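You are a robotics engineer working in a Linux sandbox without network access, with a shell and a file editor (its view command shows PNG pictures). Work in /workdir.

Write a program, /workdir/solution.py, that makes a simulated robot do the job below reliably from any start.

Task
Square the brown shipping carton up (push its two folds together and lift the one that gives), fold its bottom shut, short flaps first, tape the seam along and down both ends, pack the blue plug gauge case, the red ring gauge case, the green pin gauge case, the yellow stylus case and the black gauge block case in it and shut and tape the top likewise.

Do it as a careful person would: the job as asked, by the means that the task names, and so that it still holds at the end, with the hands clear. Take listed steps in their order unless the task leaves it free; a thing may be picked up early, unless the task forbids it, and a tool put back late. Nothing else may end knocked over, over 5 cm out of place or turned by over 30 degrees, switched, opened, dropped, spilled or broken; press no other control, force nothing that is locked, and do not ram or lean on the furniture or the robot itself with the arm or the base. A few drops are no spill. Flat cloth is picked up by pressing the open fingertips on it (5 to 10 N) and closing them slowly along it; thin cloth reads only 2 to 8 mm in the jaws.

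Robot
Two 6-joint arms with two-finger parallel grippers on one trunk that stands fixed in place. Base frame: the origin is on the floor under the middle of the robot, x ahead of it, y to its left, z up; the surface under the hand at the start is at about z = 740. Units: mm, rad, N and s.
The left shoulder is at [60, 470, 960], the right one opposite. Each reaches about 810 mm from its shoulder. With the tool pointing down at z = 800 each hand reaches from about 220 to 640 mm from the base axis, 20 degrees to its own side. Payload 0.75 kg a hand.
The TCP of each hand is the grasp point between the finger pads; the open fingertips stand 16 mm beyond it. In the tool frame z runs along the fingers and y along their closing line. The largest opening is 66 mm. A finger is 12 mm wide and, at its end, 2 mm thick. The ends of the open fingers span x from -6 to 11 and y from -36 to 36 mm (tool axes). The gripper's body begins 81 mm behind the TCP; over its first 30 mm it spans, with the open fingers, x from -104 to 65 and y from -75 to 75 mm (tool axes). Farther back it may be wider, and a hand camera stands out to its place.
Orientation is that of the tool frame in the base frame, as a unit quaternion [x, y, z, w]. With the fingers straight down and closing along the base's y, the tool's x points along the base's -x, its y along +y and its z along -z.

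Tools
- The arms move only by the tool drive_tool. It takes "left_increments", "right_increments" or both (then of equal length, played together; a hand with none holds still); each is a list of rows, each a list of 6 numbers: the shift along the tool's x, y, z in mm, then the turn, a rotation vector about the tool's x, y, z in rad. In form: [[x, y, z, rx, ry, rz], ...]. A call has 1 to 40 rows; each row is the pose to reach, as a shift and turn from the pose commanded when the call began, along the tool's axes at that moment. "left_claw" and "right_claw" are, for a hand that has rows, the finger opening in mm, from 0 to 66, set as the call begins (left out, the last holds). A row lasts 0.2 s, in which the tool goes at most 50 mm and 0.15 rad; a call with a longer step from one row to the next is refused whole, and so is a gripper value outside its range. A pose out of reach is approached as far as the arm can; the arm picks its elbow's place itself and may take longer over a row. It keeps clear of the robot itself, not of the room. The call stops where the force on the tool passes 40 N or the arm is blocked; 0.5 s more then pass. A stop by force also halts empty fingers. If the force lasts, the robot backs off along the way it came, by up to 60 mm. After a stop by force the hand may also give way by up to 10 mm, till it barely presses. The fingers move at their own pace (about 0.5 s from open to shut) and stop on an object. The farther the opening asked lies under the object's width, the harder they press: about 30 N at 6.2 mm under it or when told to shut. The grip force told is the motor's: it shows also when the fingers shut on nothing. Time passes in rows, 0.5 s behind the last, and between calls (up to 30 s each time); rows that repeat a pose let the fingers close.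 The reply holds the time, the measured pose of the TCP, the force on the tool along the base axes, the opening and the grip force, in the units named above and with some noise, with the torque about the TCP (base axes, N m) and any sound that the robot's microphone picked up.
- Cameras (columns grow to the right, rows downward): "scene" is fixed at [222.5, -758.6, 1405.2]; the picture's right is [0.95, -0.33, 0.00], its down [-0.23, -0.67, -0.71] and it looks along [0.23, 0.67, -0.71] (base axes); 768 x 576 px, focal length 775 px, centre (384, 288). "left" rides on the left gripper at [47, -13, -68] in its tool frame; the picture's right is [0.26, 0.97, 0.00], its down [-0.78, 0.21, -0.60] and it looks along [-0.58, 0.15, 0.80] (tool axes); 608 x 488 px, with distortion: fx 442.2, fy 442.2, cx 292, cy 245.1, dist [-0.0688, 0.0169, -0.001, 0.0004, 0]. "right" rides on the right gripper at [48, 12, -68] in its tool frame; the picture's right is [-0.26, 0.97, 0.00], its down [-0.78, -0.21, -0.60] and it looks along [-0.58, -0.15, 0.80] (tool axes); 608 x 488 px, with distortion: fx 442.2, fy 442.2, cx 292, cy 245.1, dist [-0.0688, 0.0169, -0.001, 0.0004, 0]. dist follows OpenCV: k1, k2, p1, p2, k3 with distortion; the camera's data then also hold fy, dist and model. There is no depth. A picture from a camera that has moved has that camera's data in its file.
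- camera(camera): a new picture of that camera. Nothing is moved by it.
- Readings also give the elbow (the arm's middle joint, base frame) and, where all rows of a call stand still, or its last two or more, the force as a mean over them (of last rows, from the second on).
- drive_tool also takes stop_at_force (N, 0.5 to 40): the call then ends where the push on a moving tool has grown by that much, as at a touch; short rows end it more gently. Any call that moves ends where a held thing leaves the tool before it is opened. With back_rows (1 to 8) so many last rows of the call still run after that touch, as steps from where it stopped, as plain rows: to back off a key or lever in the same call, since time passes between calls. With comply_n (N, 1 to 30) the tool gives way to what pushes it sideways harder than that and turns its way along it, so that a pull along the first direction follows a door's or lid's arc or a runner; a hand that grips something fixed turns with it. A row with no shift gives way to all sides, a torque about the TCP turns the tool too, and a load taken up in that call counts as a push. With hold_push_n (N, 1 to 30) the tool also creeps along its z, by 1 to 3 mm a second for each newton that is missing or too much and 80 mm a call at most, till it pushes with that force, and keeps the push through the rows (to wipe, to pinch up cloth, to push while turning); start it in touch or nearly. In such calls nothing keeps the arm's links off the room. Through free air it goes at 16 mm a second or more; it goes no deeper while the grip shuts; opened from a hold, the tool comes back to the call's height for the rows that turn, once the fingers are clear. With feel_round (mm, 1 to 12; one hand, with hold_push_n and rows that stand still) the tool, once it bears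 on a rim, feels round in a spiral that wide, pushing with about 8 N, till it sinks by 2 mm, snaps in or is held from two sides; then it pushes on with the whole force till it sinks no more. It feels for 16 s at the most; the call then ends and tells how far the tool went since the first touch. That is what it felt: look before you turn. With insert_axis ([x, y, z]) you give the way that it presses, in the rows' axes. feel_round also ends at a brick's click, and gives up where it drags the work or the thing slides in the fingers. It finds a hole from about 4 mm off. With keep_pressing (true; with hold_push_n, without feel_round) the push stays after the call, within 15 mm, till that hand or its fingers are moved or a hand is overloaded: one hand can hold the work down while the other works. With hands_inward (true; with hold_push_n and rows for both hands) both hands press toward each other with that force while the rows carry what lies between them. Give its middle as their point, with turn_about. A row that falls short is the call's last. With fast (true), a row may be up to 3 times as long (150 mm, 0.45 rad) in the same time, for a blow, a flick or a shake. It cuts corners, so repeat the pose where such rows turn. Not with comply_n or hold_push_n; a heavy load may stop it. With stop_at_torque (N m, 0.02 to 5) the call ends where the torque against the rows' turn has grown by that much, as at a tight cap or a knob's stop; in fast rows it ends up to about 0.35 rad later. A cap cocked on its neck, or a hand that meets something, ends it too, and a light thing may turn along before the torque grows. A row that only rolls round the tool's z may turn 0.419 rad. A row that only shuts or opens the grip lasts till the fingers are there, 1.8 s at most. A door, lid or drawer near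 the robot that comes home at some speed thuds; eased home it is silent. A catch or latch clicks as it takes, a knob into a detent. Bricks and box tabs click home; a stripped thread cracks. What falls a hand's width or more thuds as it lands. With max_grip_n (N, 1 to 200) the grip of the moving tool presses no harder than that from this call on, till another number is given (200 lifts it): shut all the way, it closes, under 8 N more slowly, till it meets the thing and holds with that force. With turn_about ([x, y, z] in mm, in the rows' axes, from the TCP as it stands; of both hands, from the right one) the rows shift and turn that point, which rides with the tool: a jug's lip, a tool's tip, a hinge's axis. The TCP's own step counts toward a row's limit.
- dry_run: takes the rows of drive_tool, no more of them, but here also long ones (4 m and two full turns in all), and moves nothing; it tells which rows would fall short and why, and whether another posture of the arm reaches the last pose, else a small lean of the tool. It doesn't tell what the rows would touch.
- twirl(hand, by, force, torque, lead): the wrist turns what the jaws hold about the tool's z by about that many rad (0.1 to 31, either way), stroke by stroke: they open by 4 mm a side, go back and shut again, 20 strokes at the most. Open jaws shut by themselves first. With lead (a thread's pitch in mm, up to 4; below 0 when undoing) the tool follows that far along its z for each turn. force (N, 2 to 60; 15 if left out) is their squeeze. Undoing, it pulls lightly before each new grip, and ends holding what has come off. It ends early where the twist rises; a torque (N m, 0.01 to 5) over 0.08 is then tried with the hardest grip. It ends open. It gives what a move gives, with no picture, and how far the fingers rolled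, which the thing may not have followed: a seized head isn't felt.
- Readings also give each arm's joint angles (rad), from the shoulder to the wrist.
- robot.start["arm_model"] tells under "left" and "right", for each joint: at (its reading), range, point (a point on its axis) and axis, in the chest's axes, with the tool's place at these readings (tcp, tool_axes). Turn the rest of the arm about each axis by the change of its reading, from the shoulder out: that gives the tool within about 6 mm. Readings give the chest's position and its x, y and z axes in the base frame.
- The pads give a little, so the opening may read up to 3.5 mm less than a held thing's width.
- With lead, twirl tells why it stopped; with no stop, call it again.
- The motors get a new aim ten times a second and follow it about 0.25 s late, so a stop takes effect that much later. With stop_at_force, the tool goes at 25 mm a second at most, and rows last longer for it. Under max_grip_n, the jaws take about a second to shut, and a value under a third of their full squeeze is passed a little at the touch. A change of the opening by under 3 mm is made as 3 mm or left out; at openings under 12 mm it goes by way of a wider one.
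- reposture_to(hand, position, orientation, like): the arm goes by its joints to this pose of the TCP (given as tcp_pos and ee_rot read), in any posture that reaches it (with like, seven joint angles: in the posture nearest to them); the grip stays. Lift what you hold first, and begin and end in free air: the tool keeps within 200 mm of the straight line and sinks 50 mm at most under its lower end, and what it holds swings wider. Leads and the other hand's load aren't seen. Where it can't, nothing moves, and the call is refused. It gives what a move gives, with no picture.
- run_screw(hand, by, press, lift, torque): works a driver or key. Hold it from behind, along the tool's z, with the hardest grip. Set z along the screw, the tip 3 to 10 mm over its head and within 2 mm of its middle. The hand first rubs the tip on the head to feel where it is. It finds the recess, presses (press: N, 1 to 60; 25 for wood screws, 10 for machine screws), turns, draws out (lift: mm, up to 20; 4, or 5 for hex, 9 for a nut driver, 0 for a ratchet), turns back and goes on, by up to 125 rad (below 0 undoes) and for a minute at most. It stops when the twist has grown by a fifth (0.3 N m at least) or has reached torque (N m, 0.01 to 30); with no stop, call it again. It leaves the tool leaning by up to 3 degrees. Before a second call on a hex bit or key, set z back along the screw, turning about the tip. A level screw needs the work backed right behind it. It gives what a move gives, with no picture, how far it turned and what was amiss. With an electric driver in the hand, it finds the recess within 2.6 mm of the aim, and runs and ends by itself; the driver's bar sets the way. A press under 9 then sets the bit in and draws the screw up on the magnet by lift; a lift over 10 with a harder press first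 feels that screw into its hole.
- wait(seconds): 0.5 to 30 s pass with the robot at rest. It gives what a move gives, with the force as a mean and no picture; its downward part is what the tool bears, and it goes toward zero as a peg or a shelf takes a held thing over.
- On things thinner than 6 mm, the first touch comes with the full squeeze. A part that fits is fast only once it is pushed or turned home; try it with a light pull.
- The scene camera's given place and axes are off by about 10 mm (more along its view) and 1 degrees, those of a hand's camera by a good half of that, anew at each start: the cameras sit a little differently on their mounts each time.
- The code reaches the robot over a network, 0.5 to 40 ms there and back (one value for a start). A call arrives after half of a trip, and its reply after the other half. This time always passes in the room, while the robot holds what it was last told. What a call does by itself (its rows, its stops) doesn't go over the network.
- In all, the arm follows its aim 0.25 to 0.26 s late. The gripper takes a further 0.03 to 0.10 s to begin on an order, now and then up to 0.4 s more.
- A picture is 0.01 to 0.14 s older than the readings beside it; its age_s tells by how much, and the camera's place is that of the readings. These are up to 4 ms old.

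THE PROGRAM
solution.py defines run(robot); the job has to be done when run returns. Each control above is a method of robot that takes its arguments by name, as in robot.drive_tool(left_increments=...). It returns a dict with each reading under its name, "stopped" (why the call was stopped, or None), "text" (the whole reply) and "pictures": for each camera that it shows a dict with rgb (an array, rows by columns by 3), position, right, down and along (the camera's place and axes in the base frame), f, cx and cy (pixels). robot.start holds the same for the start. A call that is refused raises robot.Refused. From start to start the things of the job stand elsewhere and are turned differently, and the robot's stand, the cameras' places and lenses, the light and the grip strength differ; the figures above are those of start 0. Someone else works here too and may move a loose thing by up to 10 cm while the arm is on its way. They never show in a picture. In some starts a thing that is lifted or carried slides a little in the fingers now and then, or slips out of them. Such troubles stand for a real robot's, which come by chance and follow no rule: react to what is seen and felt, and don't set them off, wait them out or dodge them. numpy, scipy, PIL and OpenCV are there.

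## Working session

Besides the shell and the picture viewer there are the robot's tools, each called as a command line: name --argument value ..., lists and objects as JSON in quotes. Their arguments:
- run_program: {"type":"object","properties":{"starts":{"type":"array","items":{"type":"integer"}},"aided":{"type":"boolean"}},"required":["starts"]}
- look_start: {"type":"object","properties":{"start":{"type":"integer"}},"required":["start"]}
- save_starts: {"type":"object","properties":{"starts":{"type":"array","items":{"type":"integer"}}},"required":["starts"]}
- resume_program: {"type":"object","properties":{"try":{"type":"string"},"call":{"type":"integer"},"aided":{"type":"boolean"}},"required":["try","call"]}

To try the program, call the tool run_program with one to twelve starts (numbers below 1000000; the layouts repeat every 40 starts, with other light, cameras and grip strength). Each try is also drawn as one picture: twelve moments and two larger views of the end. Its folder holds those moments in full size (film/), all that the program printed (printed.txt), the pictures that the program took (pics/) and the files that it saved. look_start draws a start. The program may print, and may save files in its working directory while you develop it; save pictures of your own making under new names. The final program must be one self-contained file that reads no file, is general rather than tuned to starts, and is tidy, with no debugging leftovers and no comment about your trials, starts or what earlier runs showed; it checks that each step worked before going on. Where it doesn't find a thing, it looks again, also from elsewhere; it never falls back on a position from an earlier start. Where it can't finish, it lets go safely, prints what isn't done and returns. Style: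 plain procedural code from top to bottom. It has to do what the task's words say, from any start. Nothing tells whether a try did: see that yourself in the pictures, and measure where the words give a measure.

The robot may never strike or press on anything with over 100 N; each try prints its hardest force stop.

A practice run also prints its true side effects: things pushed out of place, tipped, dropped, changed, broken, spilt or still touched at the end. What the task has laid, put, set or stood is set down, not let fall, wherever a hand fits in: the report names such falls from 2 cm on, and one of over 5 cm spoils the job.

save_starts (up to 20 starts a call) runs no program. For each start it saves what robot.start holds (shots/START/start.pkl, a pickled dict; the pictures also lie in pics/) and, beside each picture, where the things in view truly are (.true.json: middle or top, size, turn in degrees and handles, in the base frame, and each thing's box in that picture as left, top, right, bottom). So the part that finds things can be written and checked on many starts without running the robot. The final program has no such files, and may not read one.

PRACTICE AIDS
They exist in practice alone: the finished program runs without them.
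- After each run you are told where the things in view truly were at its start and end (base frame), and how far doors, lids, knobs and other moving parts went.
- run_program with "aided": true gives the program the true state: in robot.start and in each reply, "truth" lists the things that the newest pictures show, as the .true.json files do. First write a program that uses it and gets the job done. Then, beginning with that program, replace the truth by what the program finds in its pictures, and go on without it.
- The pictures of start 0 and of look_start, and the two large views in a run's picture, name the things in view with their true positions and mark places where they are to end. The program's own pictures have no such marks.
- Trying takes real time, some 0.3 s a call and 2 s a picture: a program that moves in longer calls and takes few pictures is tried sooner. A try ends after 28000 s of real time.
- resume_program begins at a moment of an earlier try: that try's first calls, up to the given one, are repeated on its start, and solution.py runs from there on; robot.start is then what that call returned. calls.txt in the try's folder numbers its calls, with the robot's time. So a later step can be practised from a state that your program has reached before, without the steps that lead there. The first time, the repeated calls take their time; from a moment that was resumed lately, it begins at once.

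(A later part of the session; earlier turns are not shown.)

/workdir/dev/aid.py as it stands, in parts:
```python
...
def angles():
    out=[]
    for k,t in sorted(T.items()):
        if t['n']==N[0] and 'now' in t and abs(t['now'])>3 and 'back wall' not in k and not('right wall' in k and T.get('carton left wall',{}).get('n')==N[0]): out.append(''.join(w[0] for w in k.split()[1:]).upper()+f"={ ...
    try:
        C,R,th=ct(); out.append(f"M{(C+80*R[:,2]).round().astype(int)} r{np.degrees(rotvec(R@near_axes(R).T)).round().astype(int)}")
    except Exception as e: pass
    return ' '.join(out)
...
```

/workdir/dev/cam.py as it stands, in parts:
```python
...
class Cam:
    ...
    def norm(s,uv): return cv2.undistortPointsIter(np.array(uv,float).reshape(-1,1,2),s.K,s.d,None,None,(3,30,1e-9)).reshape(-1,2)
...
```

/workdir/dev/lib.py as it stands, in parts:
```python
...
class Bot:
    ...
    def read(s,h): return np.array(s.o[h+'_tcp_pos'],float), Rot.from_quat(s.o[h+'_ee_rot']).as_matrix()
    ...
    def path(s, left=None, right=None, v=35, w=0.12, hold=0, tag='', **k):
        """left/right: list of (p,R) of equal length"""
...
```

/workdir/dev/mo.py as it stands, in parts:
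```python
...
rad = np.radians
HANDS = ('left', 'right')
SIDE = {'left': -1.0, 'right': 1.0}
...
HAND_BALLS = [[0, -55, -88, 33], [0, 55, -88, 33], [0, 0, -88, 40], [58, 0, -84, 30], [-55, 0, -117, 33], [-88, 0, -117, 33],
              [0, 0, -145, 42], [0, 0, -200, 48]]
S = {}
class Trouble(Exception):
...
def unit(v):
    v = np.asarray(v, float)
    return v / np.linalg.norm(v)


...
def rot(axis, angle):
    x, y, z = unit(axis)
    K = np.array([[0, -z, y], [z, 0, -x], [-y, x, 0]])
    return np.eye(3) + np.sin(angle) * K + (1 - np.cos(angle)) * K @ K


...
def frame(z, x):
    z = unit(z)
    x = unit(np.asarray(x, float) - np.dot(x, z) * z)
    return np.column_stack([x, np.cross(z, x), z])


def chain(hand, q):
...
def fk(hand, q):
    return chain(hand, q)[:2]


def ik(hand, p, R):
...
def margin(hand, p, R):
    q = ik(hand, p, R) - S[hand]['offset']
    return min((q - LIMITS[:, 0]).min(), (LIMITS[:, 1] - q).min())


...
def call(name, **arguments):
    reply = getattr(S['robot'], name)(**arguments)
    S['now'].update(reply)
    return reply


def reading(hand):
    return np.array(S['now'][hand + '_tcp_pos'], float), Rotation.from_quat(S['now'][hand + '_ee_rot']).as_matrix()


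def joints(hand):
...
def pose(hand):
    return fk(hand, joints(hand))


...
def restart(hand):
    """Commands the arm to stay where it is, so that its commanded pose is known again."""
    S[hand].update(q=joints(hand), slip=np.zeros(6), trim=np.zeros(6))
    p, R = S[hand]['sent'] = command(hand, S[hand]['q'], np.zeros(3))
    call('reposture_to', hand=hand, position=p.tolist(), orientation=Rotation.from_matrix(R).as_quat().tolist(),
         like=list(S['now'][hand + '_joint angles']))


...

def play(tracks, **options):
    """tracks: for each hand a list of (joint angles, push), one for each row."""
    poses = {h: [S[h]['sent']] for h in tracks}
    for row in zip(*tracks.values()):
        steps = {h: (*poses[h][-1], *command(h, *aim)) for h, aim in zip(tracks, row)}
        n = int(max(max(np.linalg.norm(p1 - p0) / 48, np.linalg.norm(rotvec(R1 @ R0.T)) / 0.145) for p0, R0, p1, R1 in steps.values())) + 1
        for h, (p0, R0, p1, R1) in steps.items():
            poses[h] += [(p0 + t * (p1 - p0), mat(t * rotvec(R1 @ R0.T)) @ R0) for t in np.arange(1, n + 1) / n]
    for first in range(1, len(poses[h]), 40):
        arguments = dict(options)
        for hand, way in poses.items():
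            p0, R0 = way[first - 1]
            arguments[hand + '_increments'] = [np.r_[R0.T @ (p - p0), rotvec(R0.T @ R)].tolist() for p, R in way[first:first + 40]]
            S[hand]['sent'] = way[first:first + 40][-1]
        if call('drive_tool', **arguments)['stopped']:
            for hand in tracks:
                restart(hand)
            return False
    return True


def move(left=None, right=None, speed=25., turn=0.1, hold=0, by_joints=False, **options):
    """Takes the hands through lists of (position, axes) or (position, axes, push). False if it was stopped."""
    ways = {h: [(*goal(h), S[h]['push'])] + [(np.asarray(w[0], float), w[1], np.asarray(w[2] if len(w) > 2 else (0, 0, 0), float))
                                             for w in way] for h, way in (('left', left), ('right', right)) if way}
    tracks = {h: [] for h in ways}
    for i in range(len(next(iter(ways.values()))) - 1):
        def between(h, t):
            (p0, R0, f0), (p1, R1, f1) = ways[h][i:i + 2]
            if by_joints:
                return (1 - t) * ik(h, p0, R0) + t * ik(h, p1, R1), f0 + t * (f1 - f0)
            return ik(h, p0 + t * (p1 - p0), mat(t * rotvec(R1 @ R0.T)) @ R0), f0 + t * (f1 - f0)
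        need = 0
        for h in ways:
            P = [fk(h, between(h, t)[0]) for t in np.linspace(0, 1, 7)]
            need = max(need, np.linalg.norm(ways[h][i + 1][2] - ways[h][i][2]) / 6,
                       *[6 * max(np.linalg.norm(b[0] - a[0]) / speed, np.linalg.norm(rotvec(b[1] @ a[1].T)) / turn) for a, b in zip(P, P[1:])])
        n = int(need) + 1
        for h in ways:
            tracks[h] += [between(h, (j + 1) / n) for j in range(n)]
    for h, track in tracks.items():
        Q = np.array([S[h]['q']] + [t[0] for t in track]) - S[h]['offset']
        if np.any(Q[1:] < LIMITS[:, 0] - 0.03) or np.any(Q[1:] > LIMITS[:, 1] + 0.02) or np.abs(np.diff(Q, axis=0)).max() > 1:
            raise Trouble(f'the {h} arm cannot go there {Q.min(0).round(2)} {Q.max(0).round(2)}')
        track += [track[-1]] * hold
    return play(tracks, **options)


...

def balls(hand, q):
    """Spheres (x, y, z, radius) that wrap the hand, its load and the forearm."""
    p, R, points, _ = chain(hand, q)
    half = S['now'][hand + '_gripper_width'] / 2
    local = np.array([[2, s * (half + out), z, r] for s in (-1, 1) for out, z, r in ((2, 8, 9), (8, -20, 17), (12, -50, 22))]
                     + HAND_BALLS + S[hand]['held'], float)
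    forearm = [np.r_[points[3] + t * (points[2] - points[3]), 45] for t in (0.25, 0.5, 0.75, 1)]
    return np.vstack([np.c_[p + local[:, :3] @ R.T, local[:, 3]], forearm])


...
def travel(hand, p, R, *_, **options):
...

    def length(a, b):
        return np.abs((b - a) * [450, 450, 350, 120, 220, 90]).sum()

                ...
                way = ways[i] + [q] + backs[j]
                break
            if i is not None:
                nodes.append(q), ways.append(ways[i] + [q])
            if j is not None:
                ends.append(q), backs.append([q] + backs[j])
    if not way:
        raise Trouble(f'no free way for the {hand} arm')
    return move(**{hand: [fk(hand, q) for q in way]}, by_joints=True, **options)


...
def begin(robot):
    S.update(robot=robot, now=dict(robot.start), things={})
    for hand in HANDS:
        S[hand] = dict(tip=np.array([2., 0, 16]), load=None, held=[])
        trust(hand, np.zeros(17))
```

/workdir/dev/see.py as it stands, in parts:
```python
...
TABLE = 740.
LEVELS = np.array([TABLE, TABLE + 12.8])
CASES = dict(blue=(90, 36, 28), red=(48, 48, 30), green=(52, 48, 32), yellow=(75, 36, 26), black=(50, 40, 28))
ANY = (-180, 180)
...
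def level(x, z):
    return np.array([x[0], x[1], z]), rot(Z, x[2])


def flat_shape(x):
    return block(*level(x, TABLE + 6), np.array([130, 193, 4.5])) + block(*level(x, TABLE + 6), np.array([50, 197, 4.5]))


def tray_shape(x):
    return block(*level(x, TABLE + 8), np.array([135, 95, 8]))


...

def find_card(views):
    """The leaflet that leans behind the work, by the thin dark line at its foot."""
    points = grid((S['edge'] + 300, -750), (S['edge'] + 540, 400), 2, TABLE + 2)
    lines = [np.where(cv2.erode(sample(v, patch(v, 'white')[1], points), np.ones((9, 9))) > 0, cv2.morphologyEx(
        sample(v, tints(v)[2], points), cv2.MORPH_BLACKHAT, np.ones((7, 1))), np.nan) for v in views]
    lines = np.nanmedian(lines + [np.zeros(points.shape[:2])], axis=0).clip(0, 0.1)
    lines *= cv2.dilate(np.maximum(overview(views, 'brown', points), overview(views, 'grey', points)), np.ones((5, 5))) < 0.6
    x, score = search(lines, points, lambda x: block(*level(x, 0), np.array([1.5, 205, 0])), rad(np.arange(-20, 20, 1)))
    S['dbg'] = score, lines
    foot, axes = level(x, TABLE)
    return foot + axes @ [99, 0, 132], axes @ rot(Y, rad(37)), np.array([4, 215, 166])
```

```bash
cd /workdir && python3 - <<'E'
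import re
s=open('dev/mo.py').read()
s=s.replace("""    reply = getattr(S['robot'], name)(**arguments)
    S['now'].update(reply)
    return reply
""","""    reply = getattr(S['robot'], name)(**arguments)
    S['now'].update(reply)
    S['heard'] += str(reply.get('heard', ''))
    return reply


def width(hand):
    return S['now'][hand + '_gripper_width']
""")
s=s.replace("""        if call('drive_tool', **arguments)['stopped']:
            for hand in tracks:
                restart(hand)
            return False
    return True
""","""        stopped = call('drive_tool', **arguments)['stopped']
        if stopped:
            for hand in tracks:
                restart(hand)
            raise Trouble(stopped)
""")
s=s.replace("""(position, axes, push). False if it was stopped.\"\"\"""","""(position, axes, push).\"\"\"""")
s=s.replace("    return play(tracks, **options)\n","    play(tracks, **options)\n")
a=s.index('def balls('); b=s.index('    def length(a, b):')
s=s[:a]+'''def balls(hand, q, opening=None):
    """Spheres (x, y, z, radius) that wrap the hand, its load and the forearm."""
    p, R, points, _ = chain(hand, q)
    half = (width(hand) if opening is None else opening) / 2
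    local = np.array([[2, s * (half + out), z, r] for s in (-1, 1) for out, z, r in ((2, 8, 9), (8, -20, 17), (12, -50, 22))]
                     + HAND_BALLS + S[hand]['held'], float)
    forearm = [np.r_[points[3] + t * (points[2] - points[3]), 45] for t in (0.25, 0.5, 0.75, 1)]
    return np.vstack([np.c_[p + local[:, :3] @ R.T, local[:, 3]], forearm])


def distances(points, skip=()):
    """From each point to each of the boxes that wrap the known things."""
    boxes = [box for name, boxes in S['things'].items() if name not in skip for box in boxes]
    centres, axes, halves = (np.array(column) for column in zip(*boxes))
    d = np.abs(np.einsum('nbi,bij->nbj', points[:, None] - centres, axes)) - halves
    return np.linalg.norm(np.maximum(d, 0), axis=2) + np.minimum(d.max(axis=2), 0)


def gaps(hand, q, other):
    B = balls(hand, q)
    return np.hstack([np.linalg.norm(B[:, None, :3] - other[:, :3], axis=2) - other[:, 3], distances(B[:, :3])]) - B[:, 3:]


def room(ways, opening=66, skip=('carton', 'table')):
    """Yields how many mm the arms have to spare along these ways; 0.01 rad to a joint's limit counts as 1 mm."""
    poses = [(hand, *pose[:2]) for hand, way in ways.items() for pose in way]
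    for hand, p, R in poses:
        yield 100 * margin(hand, p, R)
    for hand, p, R in poses:
        B = balls(hand, ik(hand, p, R), opening)
        yield (distances(B[:, :3], skip) - B[:, 3:]).min()


def choose(options, rooms, enough=15):
    """Of (cost, option) pairs the option that is best by its least room minus its cost."""
    best, chosen = -np.inf, None
    for cost, option in sorted(options, key=lambda pair: pair[0]):
        least = enough
        if least - cost <= best:
            break
        for spare in rooms(option):
            least = min(least, spare)
            if least < 0 or least - cost <= best:
                break
        else:
            best, chosen = least - cost, option
    return chosen


def travel(hand, to, **options):
    """Takes one hand to a pose round everything that is known to stand in the way."""
    name = HANDS[hand == 'left']
    other = balls(name, S[name]['q'])
    first, last = S[hand]['q'], ik(hand, *to[:2])
    need = np.minimum(np.minimum(gaps(hand, first, other), gaps(hand, last, other)) - 4, 25)

'''+s[b:]
s=s.replace("    return move(**{hand: [fk(hand, q) for q in way]}, by_joints=True, **options)","    move(**{hand: [fk(hand, q) for q in way]}, by_joints=True, **{'speed': 40, 'turn': 0.14, **options})")
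s=s.replace("things={})","things={}, heard='')")
open('dev/mo.py','w').write(s)

s=open('dev/see.py').read()
s=s[:s.index('def find_card')].rstrip()+'\n'
open('dev/see.py','w').write(s)
E
cat > dev/ways.py <<'E'
from see import *

PIVOT = np.array([0, 0, 11.5])
HEIGHTS = dict(side=TABLE + 83.5, flaps=TABLE + 131, bottom=TABLE + 52.3)


def sin(degrees):
    return np.sin(rad(degrees))


def cos(degrees):
    return np.cos(rad(degrees))


def at(place, R, push=(0, 0, 0), point=(2, 0, 16)):
    """The pose that puts a point of the hand, as a rule its tip, at a place."""
    return np.asarray(place, float) - R @ point, R, np.asarray(push, float)


def lean(toward, degrees, x):
    return frame(-Z * cos(degrees) - unit(toward) * sin(degrees), x)


def sides(x):
    """The directions away from the robot and to its left, as a thing is turned."""
    return rot(Z, x[2]).T[:2]


def squaring(x, shift, angles, off=0, up=0):
    """The hands at the two folds of the carton as it opens to these angles and slides to the right."""
    u, first = sides(x)[1], np.degrees(x[3])
    way = dict(left=[], right=[])
    for angle in angles:
        front = np.r_[x[:2], TABLE + 3.5 + up] + u * (80 * cos(first) - shift * np.clip((angle - first) / 60, 0, 1))
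        wall, out = Z * sin(angle) - u * cos(angle), Z * cos(angle) + u * sin(angle)
        squeeze, down, inward = (np.interp(angle, [12, 35, 50, 70, 82, 100, 120], f) * (off == 0) for f in (
            [20, 8, 4, 3, 3, 2, 2], [6, 6, 0, 0, 0, 0, 0], [0, 0, 4, 8, 16, 16, 9]))
        ride = np.interp(angle, [45, 70], [0, 70])
        way['left'].append(at(front + u * (118 + off) + wall * ride + out * min(ride, 2), lean(u, np.interp(angle, [45, 70], [24, 35]), u),
                              -squeeze * u - down * Z, (-5, 0, 13)))
        way['right'].append(at(front - u * (115 + off) + wall * 163, lean(u, np.interp(angle, [20, 80], [0, 27]), -u),
                               squeeze * u - inward * wall, (-8, 0, 6)))
    return way


def tipping(x, to, angles, back=0):
    """The right hand at the upper long flap of the lying carton as it is stood up and carried to another place."""
    way = []
    for angle in angles:
        now = x[:3] + (to - x[:3]) * angle / 90
        w, u = sides(now)
        along = rot(u, rad(20 + angle * 7 / 9)) @ w
        hinge = np.r_[now[:2], TABLE + 130.5 * sin(angle) + 83.5 * cos(angle)] + rot(u, rad(angle)) @ (81.7 * Z - 50.5 * w)
        way.append((hinge - along * (35 + back), frame(along, -u)))
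    return dict(right=way)


def short_folding(x, height, angles, radius=48, off=0):
    """The inner fingers of both hands on the short flaps as these are bent in to these angles."""
    w, u = sides(x)
    way = dict(left=[], right=[])
    for hand, o in zip(HANDS, (u, -u)):
        for angle in angles:
            flap, out = Z * cos(angle) - o * sin(angle), o * cos(angle) + Z * sin(angle)
            R = frame(-Z - o * np.tan(rad(np.interp(angle, [0, 90, 160], [25, 20, 12]))) + w * np.tan(rad(20)), -w)
            way[hand].append(at(np.r_[x[:2], height + 47] + o * 116.7 + flap * radius + out * (3 + off) + w * 20, R,
                                point=(6, -34 * np.sign(R[:, 1] @ o), 16)))
    return way


def long_folding(x, height, angles, radius=60, off=0):
    """The shut fingers of both hands on the long flaps as these are bent to these angles."""
    w, u = sides(x)
    return {hand: [at(np.r_[x[:2], height + 50.5] + o * 81.7 + (Z * cos(a) - o * sin(a)) * radius + (o * cos(a) + Z * sin(a)) * (3 + off)
                      - u * 5 * SIDE[hand], R) for a in angles]
            for hand, o, R in (('left', -w, lean(u - 0.5 * w, 45, -u)), ('right', w, lean(-u, 30, u)))}


def holding(x, height, whole, ups):
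    """The left hand holding the carton: at a corner for a whole strip, else astride the seam."""
    w, u = sides(x)
    top = np.r_[x[:2], height + 52.3]
    if whole:
        R = lean(u - w, 58, u - w)
        return dict(left=[at(top + 70 * u - 60 * w + up * Z, rot(R[:, 2], rad(25)) @ R, -16 * Z * (up < 0.5)) for up in ups])
    return dict(left=[at(top + 75 * u + (up + 1.7) * Z, lean(u, 45, -u), -12 * Z * (up < 0.5), (8, 0, 16)) for up in ups])


def gun_pose(roller, ahead, slant, rock, push=(0, 0, 0)):
    """The pose that puts the gun's roller at a place, with its handle slanting ahead and rocked in the fingers by so many degrees."""
    swing, length, side = S['gun']
    along, forward, across = -Z * cos(slant) - ahead * sin(slant), ahead * cos(slant) - Z * sin(slant), np.cross(ahead, Z)
    R = rot(across, -rad(rock)) @ frame(along * cos(swing) - across * sin(swing), across)
    return at(roller - length * along - 33 * forward - side * across, R, push, PIVOT)


def taping(x, height, whole):
    """The right hand's ways for one strip of tape: to its start, along the seam, down the right end, and through the cut."""
    s = -sides(x)[1]
    top = np.r_[x[:2], height + 52.3]
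    if whole:
        start = [(-153, 45, 25, 7, 0, 0), (-150, -40, 14, 7, 0, 0)]
        seam = [(-140, -40, 14, -6.5, 0, 0), (-131.5, -40, 14, -6.5, 6, 0), (-131.5, -25, 15, -6.5, 6, -2), (-131.5, -5, 18, -6.5, 6, -2),
                (-130.5, 6, 20, -6.5, 3, -2), (-123.5, 13, 22, -6.5, 2, -1), (-113.5, 12, 25, -6.5, 2, 3), (-93, 12, 30, -6.5, 2, 6),
                (0, 12, 40, -6.5, 2, 6)]
    else:
        start = [(130, 70, 25, 0, 0, 0), (20, 50, 25, 0, 0, 0)]
        seam = [(20, 30, 25, -6.5, 0, 0), (20, 12, 25, -6.5, 0, 6), (35, 12, 30, -6.5, 2, 6)]
    seam += [(103, 12, 58, -6.5, 2, 6), (118, 12, 58, -6.5, 2, 4)]
    end = [(132, 13, 58, -6.5, 2, 0), (140, 0, 59, -6.5, 0, 0), (138, -18, 60, -6.5, 0, 0), (134, -18, 60, 8, 0, 0), (131.5, -18, 60, 8, -6, 0),
           (131.5, -50, 60, 8, -6, 1)]
    cut = [(131.5, -50, 45, 8, -4, 0), (131.5, -50, 33, 8, -4, 0)]
    away = [(180, -45, 30, 8, 0, 0), (215, 60, 25, 8, 0, 0)]
    return [dict(right=[gun_pose(top + along * s + up * Z, s, slant, rock, forward * s - down * Z)
                        for along, up, slant, rock, forward, down in part]) for part in (start, seam, end, cut, away)]


def rolling(x, to, second, angles, lift=0, squeeze=0, off=0):
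    """Both hands on the short walls of the carton as it is given a quarter turn, top toward the robot, and carried to another place."""
    deep, high, away, up = (91.7, 83.5, -8, 48) if second else (83.5, 91.7, 40, 55)
    way = dict(left=[], right=[])
    for angle in angles:
        now = x[:3] + (to - x[:3]) * angle / 90
        w, u = sides(now)
        grip = np.r_[now[:2], TABLE + lift + deep * sin(angle) + high * cos(angle)] + rot(u, -rad(angle)) @ (away * w + up * Z)
        for hand, o in zip(HANDS, (u, -u)):
            way[hand].append(at(grip + o * (119 + off), rot(u, rad(105 - angle)) @ lean(o, 79, o), -o * squeeze, (3, 0, 16)))
    return way
E
cat > tmp/maps.py <<'E'
import sys; sys.path.insert(0,'/workdir/dev')
from ways import *
class Rb: start={}
begin(Rb); S['gun']=(26,253,0)
def m(*ways): return min(margin(h,*p[:2]) for w in ways for h,l in w.items() for p in l)
ph={'tip':lambda x,H:[tipping(x,x,[90])],'short':lambda x,H:[short_folding(x,H,[0,60,100,155]),short_folding(x,H,[0],off=25)],'long':lambda x,H:[long_folding(x,H,[0,50,95])],
'hold1':lambda x,H:[holding(x,H,0,[0,70])],'hold2':lambda x,H:[holding(x,H,1,[0,30])],'tape':lambda x,H:taping(x,H,1),'roll':lambda x,H:[rolling(x,x,s,[0,45,90]) for s in (0,1)]}
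for H in (871,792.3):
  for yaw in (-15,0,15,30):
    print('H',H,'yaw',yaw)
    for k,f in ph.items():
        if H<800 and k in('tip','roll'): continue
        o=f'  {k:6s}'
        for x in (280,320,360,400,440):
            ys=[y for y in range(-340,41,10) if m(*f(np.array([x,y,rad(yaw)]),H))>0.08]
            o+=f' {x}:'+(f'{min(ys):4d}..{max(ys):4d}' if ys else '    --    ')
        print(o)
E
time python3 tmp/maps.py
```

```text
H 871 yaw -15
  tip    280:-340..  30 320:-340..  10 360:-340.. -30 400:-340.. -70 440:-340..-110
  short  280:-240..  40 320:-230..  40 360:-200..  40 400:-180..  40 440:-150..  40
  long   280:-250..  40 320:-240..  40 360:-220..  40 400:-200..  40 440:-180..  20
  hold1  280:-250..  40 320:-230..  40 360:-200..  40 400:-160..  40 440:-120..  40
  hold2  280:-340..-220 320:-340..-270 360:-330..-280 400:-320..  40 440:-300..  40
  tape   280:    --     320:-340..-140 360:-340..-160 400:-340..-190 440:-340..-220
  roll   280:   0..  40 320: -10..  40 360: -50..  40 400: -30..  40 440:    --    
H 871 yaw 0
  tip    280:-340..  10 320:-340.. -20 360:-340.. -50 400:-340.. -90 440:-340..-140
  short  280:-250..  40 320:-240..  40 360:-220..  40 400:-200..  40 440:-180..  40
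  long   280:    --     320:-230..-200 360:-220.. -50 400:-200..  10 440:-180.. -40
  hold1  280:-290..  40 320:-270..  40 360:-250..  40 400:-220..  40 440:-190..  40
  hold2  280:-320..  40 320:-310..  40 360:-310..  40 400:-300.. -40 440:-290..-120
  tape   280:-290..-100 320:-340..-110 360:-340..-130 400:-340..-150 440:-340..-180
  roll   280:-310..  30 320:-280..  40 360:-250..  40 400:-200..  40 440:-150..  40
H 871 yaw 15
  tip    280:-340.. -10 320:-340.. -40 360:-340.. -70 400:-340..-110 440:-340..-160
  short  280:-250..  40 320:-240..  40 360:-220..  40 400:-210..  40 440:-180..  40
  long   280:-160..  40 320: -90..  40 360:    --     400:    --     440:    --    
  hold1  280:-160..  40 320:-220..  40 360:-260..  40 400:-250..  40 440:-230..  40
  hold2  280:-260..  40 320:-260..  40 360:-260..  40 400:-250..  40 440:-240..  40
  tape   280:-280.. -70 320:-300.. -80 360:-300.. -90 400:-280..-110 440:-230..-140
  roll   280: -40..   0 320:-150..  10 360:-300..  40 400:-270..  30 440:-200..-140
H 871 yaw 30
  tip    280:-340.. -20 320:-340.. -50 360:-340.. -80 400:-340..-120 440:-340..-170
  short  280:-230..  40 320:-220..  40 360:-210..  40 400:-190..  40 440:-180..  40
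  long   280:-150..  30 320:-150.. -10 360:-140.. -50 400:-130..-100 440:    --    
  hold1  280:-290..-100 320:-280..-120 360:-270..-170 400:    --     440: -80..  40
  hold2  280:-190..  40 320:-200..  40 360:-190..  40 400:-190..  40 440:-180..  40
  tape   280:-240.. -30 320:-220.. -40 360:-170.. -60 400:    --     440:    --    
  roll   280:    --     320:    --     360:    --     400:    --     440:    --    
H 792.3 yaw -15
  short  280:-130..  20 320:-110..  40 360:-110..  40 400:-120..  40 440:-150..  40
  long   280:-250..-170 320:-240..-130 360:-220..  40 400:-200..  40 440:-180..  40
  hold1  280:-270..  40 320:-250..  40 360:-220..  40 400:-190..  40 440:-150..  40
  hold2  280:-340..   0 320:-340.. -70 360:-330..  30 400:-310..-310 440:    --    
  tape   280:-340..-100 320:-340.. -90 360:-340..-100 400:-340..-130 440:-340..-150
H 792.3 yaw 0
  short  280: -40..  40 320: -50..  40 360: -70..  40 400:-110..  40 440:-180..  40
  long   280:    --     320:    --     360:-220..-140 400:-200..-120 440:-180.. -90
  hold1  280:-310..  40 320:-290..  40 360:-270..  40 400:-240..  40 440:-210..  40
  hold2  280:-310..  40 320:-300..  40 360:-300..  40 400:-290..  40 440:-280..  20
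  tape   280:-340.. -50 320:-340.. -60 360:-340.. -70 400:-340.. -90 440:-340..-110
H 792.3 yaw 15
  short  280: -20..  40 320:-240..  40 360:-230..  40 400:-210..  40 440:-190..  40
  long   280:-210..  40 320:-180.. -40 360:-130.. -70 400:    --     440:    --    
  hold1  280:  40..  40 320:-250..  40 360:-290..  40 400:-270..  40 440:-250..  40
  hold2  280:-250..  40 320:-250..  40 360:-250..  40 400:-240..  40 440:-230..  40
  tape   280:-340.. -10 320:-340.. -20 360:-340.. -40 400:-340.. -50 440:-340.. -80
H 792.3 yaw 30
  short  280:-230..  40 320:-230..  40 360:-220..  40 400:-200..  40 440:-180..  40
  long   280:-170..  40 320:-170..  20 360:-160.. -20 400:-150.. -60 440:-140..-120
  hold1  280:-310..-190 320:-300..-200 360:-290..-200 400:    --     440:    --    
  hold2  280:-190..  40 320:-190..  40 360:-190..  40 400:-180..  40 440:-170..  40
  tape   280:-310..  20 320:-300..  10 360:-290..   0 400:-260.. -20 440:    --    
real	0m10.334s
user	0m10.086s
sys	0m0.110s
```

```bash
cd /workdir && cat > tmp/maps2.py <<'E'
import sys; sys.path.insert(0,'/workdir/dev')
from ways import *
np.set_printoptions(precision=2,suppress=True,linewidth=200)
class Rb: start={}
begin(Rb); S['gun']=(26,253,0)
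def m(*ways):
    o=''
    for h in HANDS:
        Q=[ik(h,*p[:2]) for w in ways for p in w.get(h,[])]
        if not Q: continue
        Q=np.array(Q); M=np.r_[(Q-LIMITS[:,0]).min(0),(LIMITS[:,1]-Q).min(0)]; k=M.argmin()
        o+=f" {h[0]}{M[k]:5.2f}{'-+'[k//6]}{k%6+1}"+('J' if len(Q)>1 and np.abs(np.diff(Q,axis=0)).max()>2 else ' ')
    return o
ph={'short':lambda x,H:[short_folding(x,H,[0,30,60,100,130,155])],'long':lambda x,H:[long_folding(x,H,[-45,-20,0,25,50,75,95])],
'hold1':lambda x,H:[holding(x,H,0,[0,70])],'hold2':lambda x,H:[holding(x,H,1,[0,30])],'tape':lambda x,H:taping(x,H,1),'roll':lambda x,H:[rolling(x,x,s,[0,45,90]) for s in (0,1)]}
if __name__=='__main__':
  for H in (871,792.3):
    for k,f in ph.items():
        if H<800 and k in('tip','roll'): continue
        for yaw in (0,10):
            print(H,k,yaw,' |'.join(m(*f(np.array([x,y,rad(yaw)]),H)) for x,y in((300,-140),(300,-220),(350,-150),(350,-210),(400,-170),(430,-170))))
E
python3 tmp/maps2.py
```

```text
871 short 0  l 0.53-5  r 0.26-5  | l 0.36+2  r 0.26-5  | l 0.55+2  r 0.27-5  | l 0.30+2  r 0.27-5  | l 0.36+2  r 0.31-5  | l 0.27+2  r 0.34-5 
871 short 10  l 0.58-5  r 0.27-5  | l 0.36+2  r 0.30-5  | l 0.56+2  r 0.31-5  | l 0.31+2  r 0.33-5  | l 0.39+2  r 0.37-5  | l 0.31+2  r 0.41-5 
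871 long 0  l-0.11+6J r 0.58-5  | l-0.08+6  r 0.66-5  | l-0.02+6  r 0.66-5  | l 0.04+6  r 0.71-5  | l 0.17+6  r 0.66+2  | l 0.27+6  r 0.54+2 
871 long 10  l-0.06-6  r 0.69-5  | l-0.14+6J r 0.76-5  | l-0.13-6J r 0.70+2  | l-0.14-6J r 0.79+2  | l-0.12+6  r 0.55+2  | l-0.04+6  r 0.40+2 
871 hold1 0  l 0.35-5  | l 0.43-5  | l 0.46-5  | l 0.47+2  | l 0.48+2  | l 0.40+2 
871 hold1 10  l 0.17-5  | l 0.24+6  | l 0.27-5  | l 0.35-5  | l 0.39-5  | l 0.46-5 
871 hold2 0  l 0.35-5  | l 0.41-5  | l 0.26-5  | l 0.32-5  | l 0.19-5  | l 0.15-5 
871 hold2 10  l 0.57-5  | l 0.45+2  | l 0.49-5  | l 0.47+2  | l 0.43-5  | l 0.39-5 
871 tape 0  r 0.40+5  | r 0.23+5  | r 0.48-3  | r 0.36+5  | r 0.41-3  | r 0.19-3 
871 tape 10  r 0.41+5  | r 0.24+5  | r 0.43+5  | r 0.32+5  | r 0.41+5  | r 0.40+5 
871 roll 0  l 0.37-6  r 0.05-6  | l 0.26+2  r 0.10-6  | l 0.29+2  r 0.21-6  | l 0.19+2  r 0.24-6  | l 0.15+2  r 0.37-6  | l 0.07+2  r 0.33+2 
871 roll 10  l 0.23+4  r 0.24-6  | l 0.17+4  r 0.26-6  | l 0.32-6  r 0.36+5  | l 0.31+2  r 0.28+5  | l 0.29+2  r 0.27+2  | l 0.23+2  r 0.20+2 
792.3 short 0  l 0.30-5  r-0.06-5  | l 0.27+2  r-0.10-5  | l 0.36-5  r-0.02-5  | l 0.22+2  r-0.04-5  | l 0.28+2  r 0.04-5  | l 0.20+2  r 0.10-5 
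792.3 short 10  l 0.36-5  r-0.04-5  | l 0.27+2  r 0.01-5  | l 0.38-5  r 0.04-5  | l 0.23+2  r 0.07-5  | l 0.30+2  r 0.13-5  | l 0.23+2  r 0.19-5 
792.3 long 0  l-0.10+6J r 0.38-5  | l-0.12+6J r 0.44-5  | l-0.07+6J r 0.47-5  | l-0.08+6  r 0.51-5  | l 0.06+6  r 0.57-5  | l 0.20+6  r 0.48+2 
792.3 long 10  l 0.15-6  r 0.50-5  | l-0.08-6  r 0.55-5  | l-0.07-6  r 0.59-5  | l-0.11-6J r 0.62-5  | l-0.11-6J r 0.49+2  | l-0.12-6J r 0.37+2 
792.3 hold1 0  l 0.23-5  | l 0.28-5  | l 0.33-5  | l 0.37+2  | l 0.38+2  | l 0.30+2 
792.3 hold1 10  l 0.04-5  | l 0.11-5  | l 0.13-5  | l 0.19-5  | l 0.25-5  | l 0.32-5 
792.3 hold2 0  l 0.35-5  | l 0.37-5  | l 0.27-5  | l 0.28-5  | l 0.18-5  | l 0.13-5 
792.3 hold2 10  l 0.54-5  | l 0.32+2  | l 0.46-5  | l 0.34+2  | l 0.39-5  | l 0.35-5 
792.3 tape 0  r 0.52+3  | r 0.42+5  | r 0.63+5  | r 0.52+5  | r 0.65+5  | r 0.68+5 
792.3 tape 10  r 0.57+5  | r 0.42+5  | r 0.59+5  | r 0.47+5  | r 0.57+5  | r 0.58+5 
```

```bash
cd /workdir && python3 - <<'E'
s=open('dev/see.py').read()
a=s.index('def flat_shape'); b=s.index('def tray_shape')
s=s[:a]+'''def carton_faces(middle, axes, shear, upper, lower):
    """Walls and flaps of the carton. The flaps' angles run near, left, far, right."""
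    w, u, v = axes.T
    wall = w * np.sin(shear) - u * np.cos(shear)
    corners = [middle + 80 * a * wall + 115 * b * u for a, b in ((-1, -1), (-1, 1), (1, 1), (1, -1))]
    faces = []
    for i, (t, high) in enumerate(zip((u, wall, -u, -wall), (50.5, 47, 50.5, 47))):
        a, b, out = corners[i], corners[(i + 1) % 4], np.cross(v, t)
        faces.append(np.array([a - 3 * t - high * v, b + 3 * t - high * v, b + 3 * t + high * v, a - 3 * t + high * v]) + 3.5 * out)
        for up, angle in ((v, upper[i]), (-v, lower)):
            flap = 80 * (up * np.cos(angle) - out * np.sin(angle))
            faces.append(np.array([a + t, b - t, b - t + flap, a + t + flap]) + high * up + 1.75 * (out * (1 + np.cos(angle)) + up * np.sin(angle)))
    return faces


def carton_shape(x):
    """x: place, turn, the angle between the walls, and the angles of the four flaps that are being worked on."""
    middle, axes = level(x, HEIGHTS[S['rests on']])
    if S['rests on'] == 'side':
        middle, axes = middle - 80 * (1 - np.sin(x[3])) * Z, axes @ rot(Y, -np.pi / 2)
    return carton_faces(middle, axes, x[3], x[4:], np.pi / 2 * (S['rests on'] == 'bottom'))


'''+s[b:]
s=s.replace("CASES = dict(","HEIGHTS = dict(side=TABLE + 83.5, flaps=TABLE + 131, bottom=TABLE + 52.3)\nCASES = dict(")
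open('dev/see.py','w').write(s)
s=open('dev/ways.py').read()
s=s.replace("HEIGHTS = dict(side=TABLE + 83.5, flaps=TABLE + 131, bottom=TABLE + 52.3)\n","")
open('dev/ways.py','w').write(s)
E
cat > tmp/style.py <<'E'
import sys; sys.path.insert(0,'/workdir/dev')
from ways import *
np.set_printoptions(precision=2,suppress=True,linewidth=200)
class Rb: start={}
begin(Rb); S['gun']=(26,253,0)
def cloud(x,rest):
    S['rests on']=rest; t=np.linspace(0,1,21)[:,None,None]; s=np.linspace(0,1,11)[None,:,None]
    return np.vstack([(f[0]+t*(f[1]-f[0])+s*(f[3]-f[0])).reshape(-1,3) for f in carton_shape(x)])
def hb(p,R,opening):
    half=opening/2
    L=np.array([[2, s * (half + out), z, r] for s in (-1, 1) for out, z, r in ((8, -20, 14), (12, -50, 20))]+HAND_BALLS,float)
    return np.c_[p+L[:,:3]@R.T,L[:,3]]
def clear(B,P): return (np.linalg.norm(B[:,None,:3]-P,axis=2).min(1)-B[:,3])
ST=[np.array([x,y,rad(a)]) for x,y in((300,-140),(300,-220),(350,-150),(350,-210),(400,-170),(430,-170)) for a in (0,10)]
if __name__=='__main__':
  w,u=X,Y; res=[]
  CL={a:cloud(np.r_[0,0,0,rad([90,a,92,a,92])],'flaps') for a in (0,30,60,95)}
  for psi in (15,27,45,60):
    for le in (30,38,45):
        for roll in range(-180,180,15):
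            def P(x,H,a):
                w,u=sides(x); t=u*cos(psi)-w*sin(psi); R=lean(t,le,t); R=rot(R[:,2],rad(roll))@R; o=-w
                return at(np.r_[x[:2], H + 50.5] + o * 81.7 + (Z * cos(a) - o * sin(a)) * 60 + (o * cos(a) + Z * sin(a)) * 3+5*u, R)[:2]
            c=min(clear(hb(*P(np.zeros(3),871,a),0),CL[a])[2:].min() for a in CL)
            if c<0: continue
            m=min(margin('left',*P(x,H,a)) for x in ST for H in (871,792) for a in (-45,0,50,95))
            res.append((round(m,2),round(c),psi,le,roll))
  print(sorted(res)[::-1][:25])
E
time python3 tmp/style.py
```

```text
[(np.float64(-0.04), 6, 27, 45, 165), (np.float64(-0.1), 11, 60, 30, -105), (np.float64(-0.1), 11, 60, 30, -150), (np.float64(-0.1), 11, 60, 30, -165), (np.float64(-0.1), 11, 45, 38, -165), (np.float64(-0.1), 10, 60, 30, -90), (np.float64(-0.1), 10, 60, 30, -180), (np.float64(-0.1), 10, 45, 38, -180), (np.float64(-0.1), 9, 60, 38, -60), (np.float64(-0.1), 9, 60, 38, -75), (np.float64(-0.1), 9, 60, 38, -90), (np.float64(-0.1), 9, 60, 30, 165), (np.float64(-0.1), 9, 60, 30, -75), (np.float64(-0.1), 9, 45, 38, 165), (np.float64(-0.1), 9, 45, 38, -105), (np.float64(-0.1), 9, 45, 30, -165), (np.float64(-0.1), 9, 45, 30, -180), (np.float64(-0.1), 8, 60, 38, -45), (np.float64(-0.1), 8, 60, 30, 150), (np.float64(-0.1), 8, 60, 30, -60), (np.float64(-0.1), 8, 45, 38, 150), (np.float64(-0.1), 8, 45, 38, -90), (np.float64(-0.1), 8, 45, 30, 165), (np.float64(-0.1), 7, 60, 38, -30), (np.float64(-0.1), 7, 60, 30, 135)]
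real	0m5.110s
user	0m4.644s
sys	0m0.548s
```

```bash
cd /workdir && cat > tmp/style2.py <<'E'
from style import *
res=[]
CL={a:cloud(np.r_[0,0,0,rad([90,a,92,a,92])],'flaps') for a in (0,30,60,95)}
for U in (5,45):
  res=[]
  for psi in (0,15,27,45,60):
    for le in (22,30,38,45):
        for roll in range(-180,180,15):
            def P(x,H,a):
                w,u=sides(x); t=u*cos(psi)-w*sin(psi); R=lean(t,le,t); R=rot(R[:,2],rad(roll))@R; o=-w
                return at(np.r_[x[:2], H + 50.5] + o * 81.7 + (Z * cos(a) - o * sin(a)) * 60 + (o * cos(a) + Z * sin(a)) * 3+U*u, R)[:2]
            c=min(clear(hb(*P(np.zeros(3),871,a),0),CL[a])[2:].min() for a in CL)
            if c<2: continue
            m=[min(margin('left',*P(x,H,a)) for H in (871,792) for a in (-45,0,50,95)) for x in ST]
            res.append((int(np.sum(np.array(m)>0.1)),float(round(np.mean(np.minimum(m,.3)),3)),round(c),psi,le,roll))
  print(U,sorted(res)[::-1][:14])
# short flaps: tilt toward the robot
for k in (0,10,20,30,38):
    def SF(x,H,hand,angle):
        w,u=sides(x); o=u*-SIDE[hand]
        flap, out = Z * cos(angle) - o * sin(angle), o * cos(angle) + Z * sin(angle)
        R = frame(-Z - o * np.tan(rad(np.interp(angle, [0, 90, 160], [25, 20, 12]))) + w * np.tan(rad(k)), -w)
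        return at(np.r_[x[:2], H + 47] + o * 116.7 + flap * 48 + out * 3 + w * 20, R, point=(6, -34 * np.sign(R[:, 1] @ o), 16))[:2]
    for h in HANDS:
        print(k,h,np.array([min(margin(h,*SF(x,H,h,a)) for H in (871,792) for a in (0,30,60,100,130,155)) for x in ST]),
          [round(clear(hb(*SF(np.zeros(3),871,h,a),66),cloud(np.r_[0,0,0,rad([90,0,a,0,a])],'flaps'))[4:].min()) for a in (0,60,100,130,155)])
E
cd tmp && time python3 style2.py
```

```text
5 [(8, 0.134, 6, 27, 45, 165), (7, 0.127, 11, 45, 45, -180), (7, 0.123, 11, 45, 45, 165), (7, 0.119, 10, 45, 45, 150), (7, 0.113, 4, 45, 45, -60), (7, 0.092, 4, 27, 45, -120), (7, 0.075, 2, 15, 45, 150), (6, 0.119, 9, 45, 45, -165), (6, 0.114, 9, 45, 45, 135), (6, 0.107, 2, 45, 45, 120), (6, 0.106, 5, 45, 45, -45), (6, 0.097, 3, 45, 45, -30), (6, 0.091, 2, 45, 45, -15), (6, 0.089, 4, 45, 45, 90)]
45 [(12, 0.27, 5, 27, 38, 135), (12, 0.27, 4, 27, 38, 120), (12, 0.27, 3, 27, 38, 105), (12, 0.266, 5, 27, 38, 150), (12, 0.265, 6, 45, 45, -60), (12, 0.264, 11, 45, 45, 165), (12, 0.264, 11, 45, 45, -180), (12, 0.264, 4, 45, 45, -45), (12, 0.264, 2, 27, 38, -105), (12, 0.263, 10, 45, 45, 150), (12, 0.263, 3, 45, 45, -30), (12, 0.262, 8, 45, 45, 135), (12, 0.261, 7, 45, 45, 120), (12, 0.26, 4, 45, 45, 105)]
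0 left [ 0.45  0.46  0.14  0.23  0.32  0.39 -0.1   0.15 -0.1   0.19 -0.12 -0.1 ] [43, 31, 7, 0, 9]
0 right [0.37 0.46 0.38 0.46 0.45 0.54 0.45 0.54 0.54 0.64 0.6  0.64] [43, 31, 7, 0, 9]
10 left [ 0.42  0.37  0.23  0.26  0.39  0.43  0.15  0.21  0.2   0.26 -0.1   0.18] [42, 18, 9, 9, 14]
10 right [0.14 0.22 0.15 0.23 0.22 0.3  0.22 0.31 0.3  0.39 0.35 0.45] [42, 18, 9, 9, 14]
20 left [0.3  0.36 0.27 0.27 0.36 0.38 0.22 0.23 0.28 0.3  0.2  0.23] [39, 2, -5, -3, 6]
20 right [-0.06 -0.04 -0.1   0.   -0.02  0.04 -0.04  0.07  0.04  0.13  0.1   0.19] [39, 2, -5, -3, 6]
30 left [0.27 0.43 0.28 0.25 0.28 0.41 0.25 0.22 0.31 0.3  0.25 0.25] [31, -9, -18, -13, -6]
30 right [-0.09 -0.18 -0.13 -0.03 -0.14 -0.16 -0.14 -0.06 -0.17 -0.12 -0.16 -0.07] [31, -9, -18, -13, -6]
38 left [0.33 0.47 0.27 0.21 0.3  0.41 0.25 0.2  0.31 0.28 0.26 0.24] [24, -17, -25, -22, -11]
38 right [-0.12 -0.13 -0.1  -0.15 -0.14 -0.11 -0.09 -0.12 -0.15 -0.11 -0.17 -0.07] [24, -17, -25, -22, -11]
real	0m13.285s
user	0m11.827s
sys	0m1.502s
```

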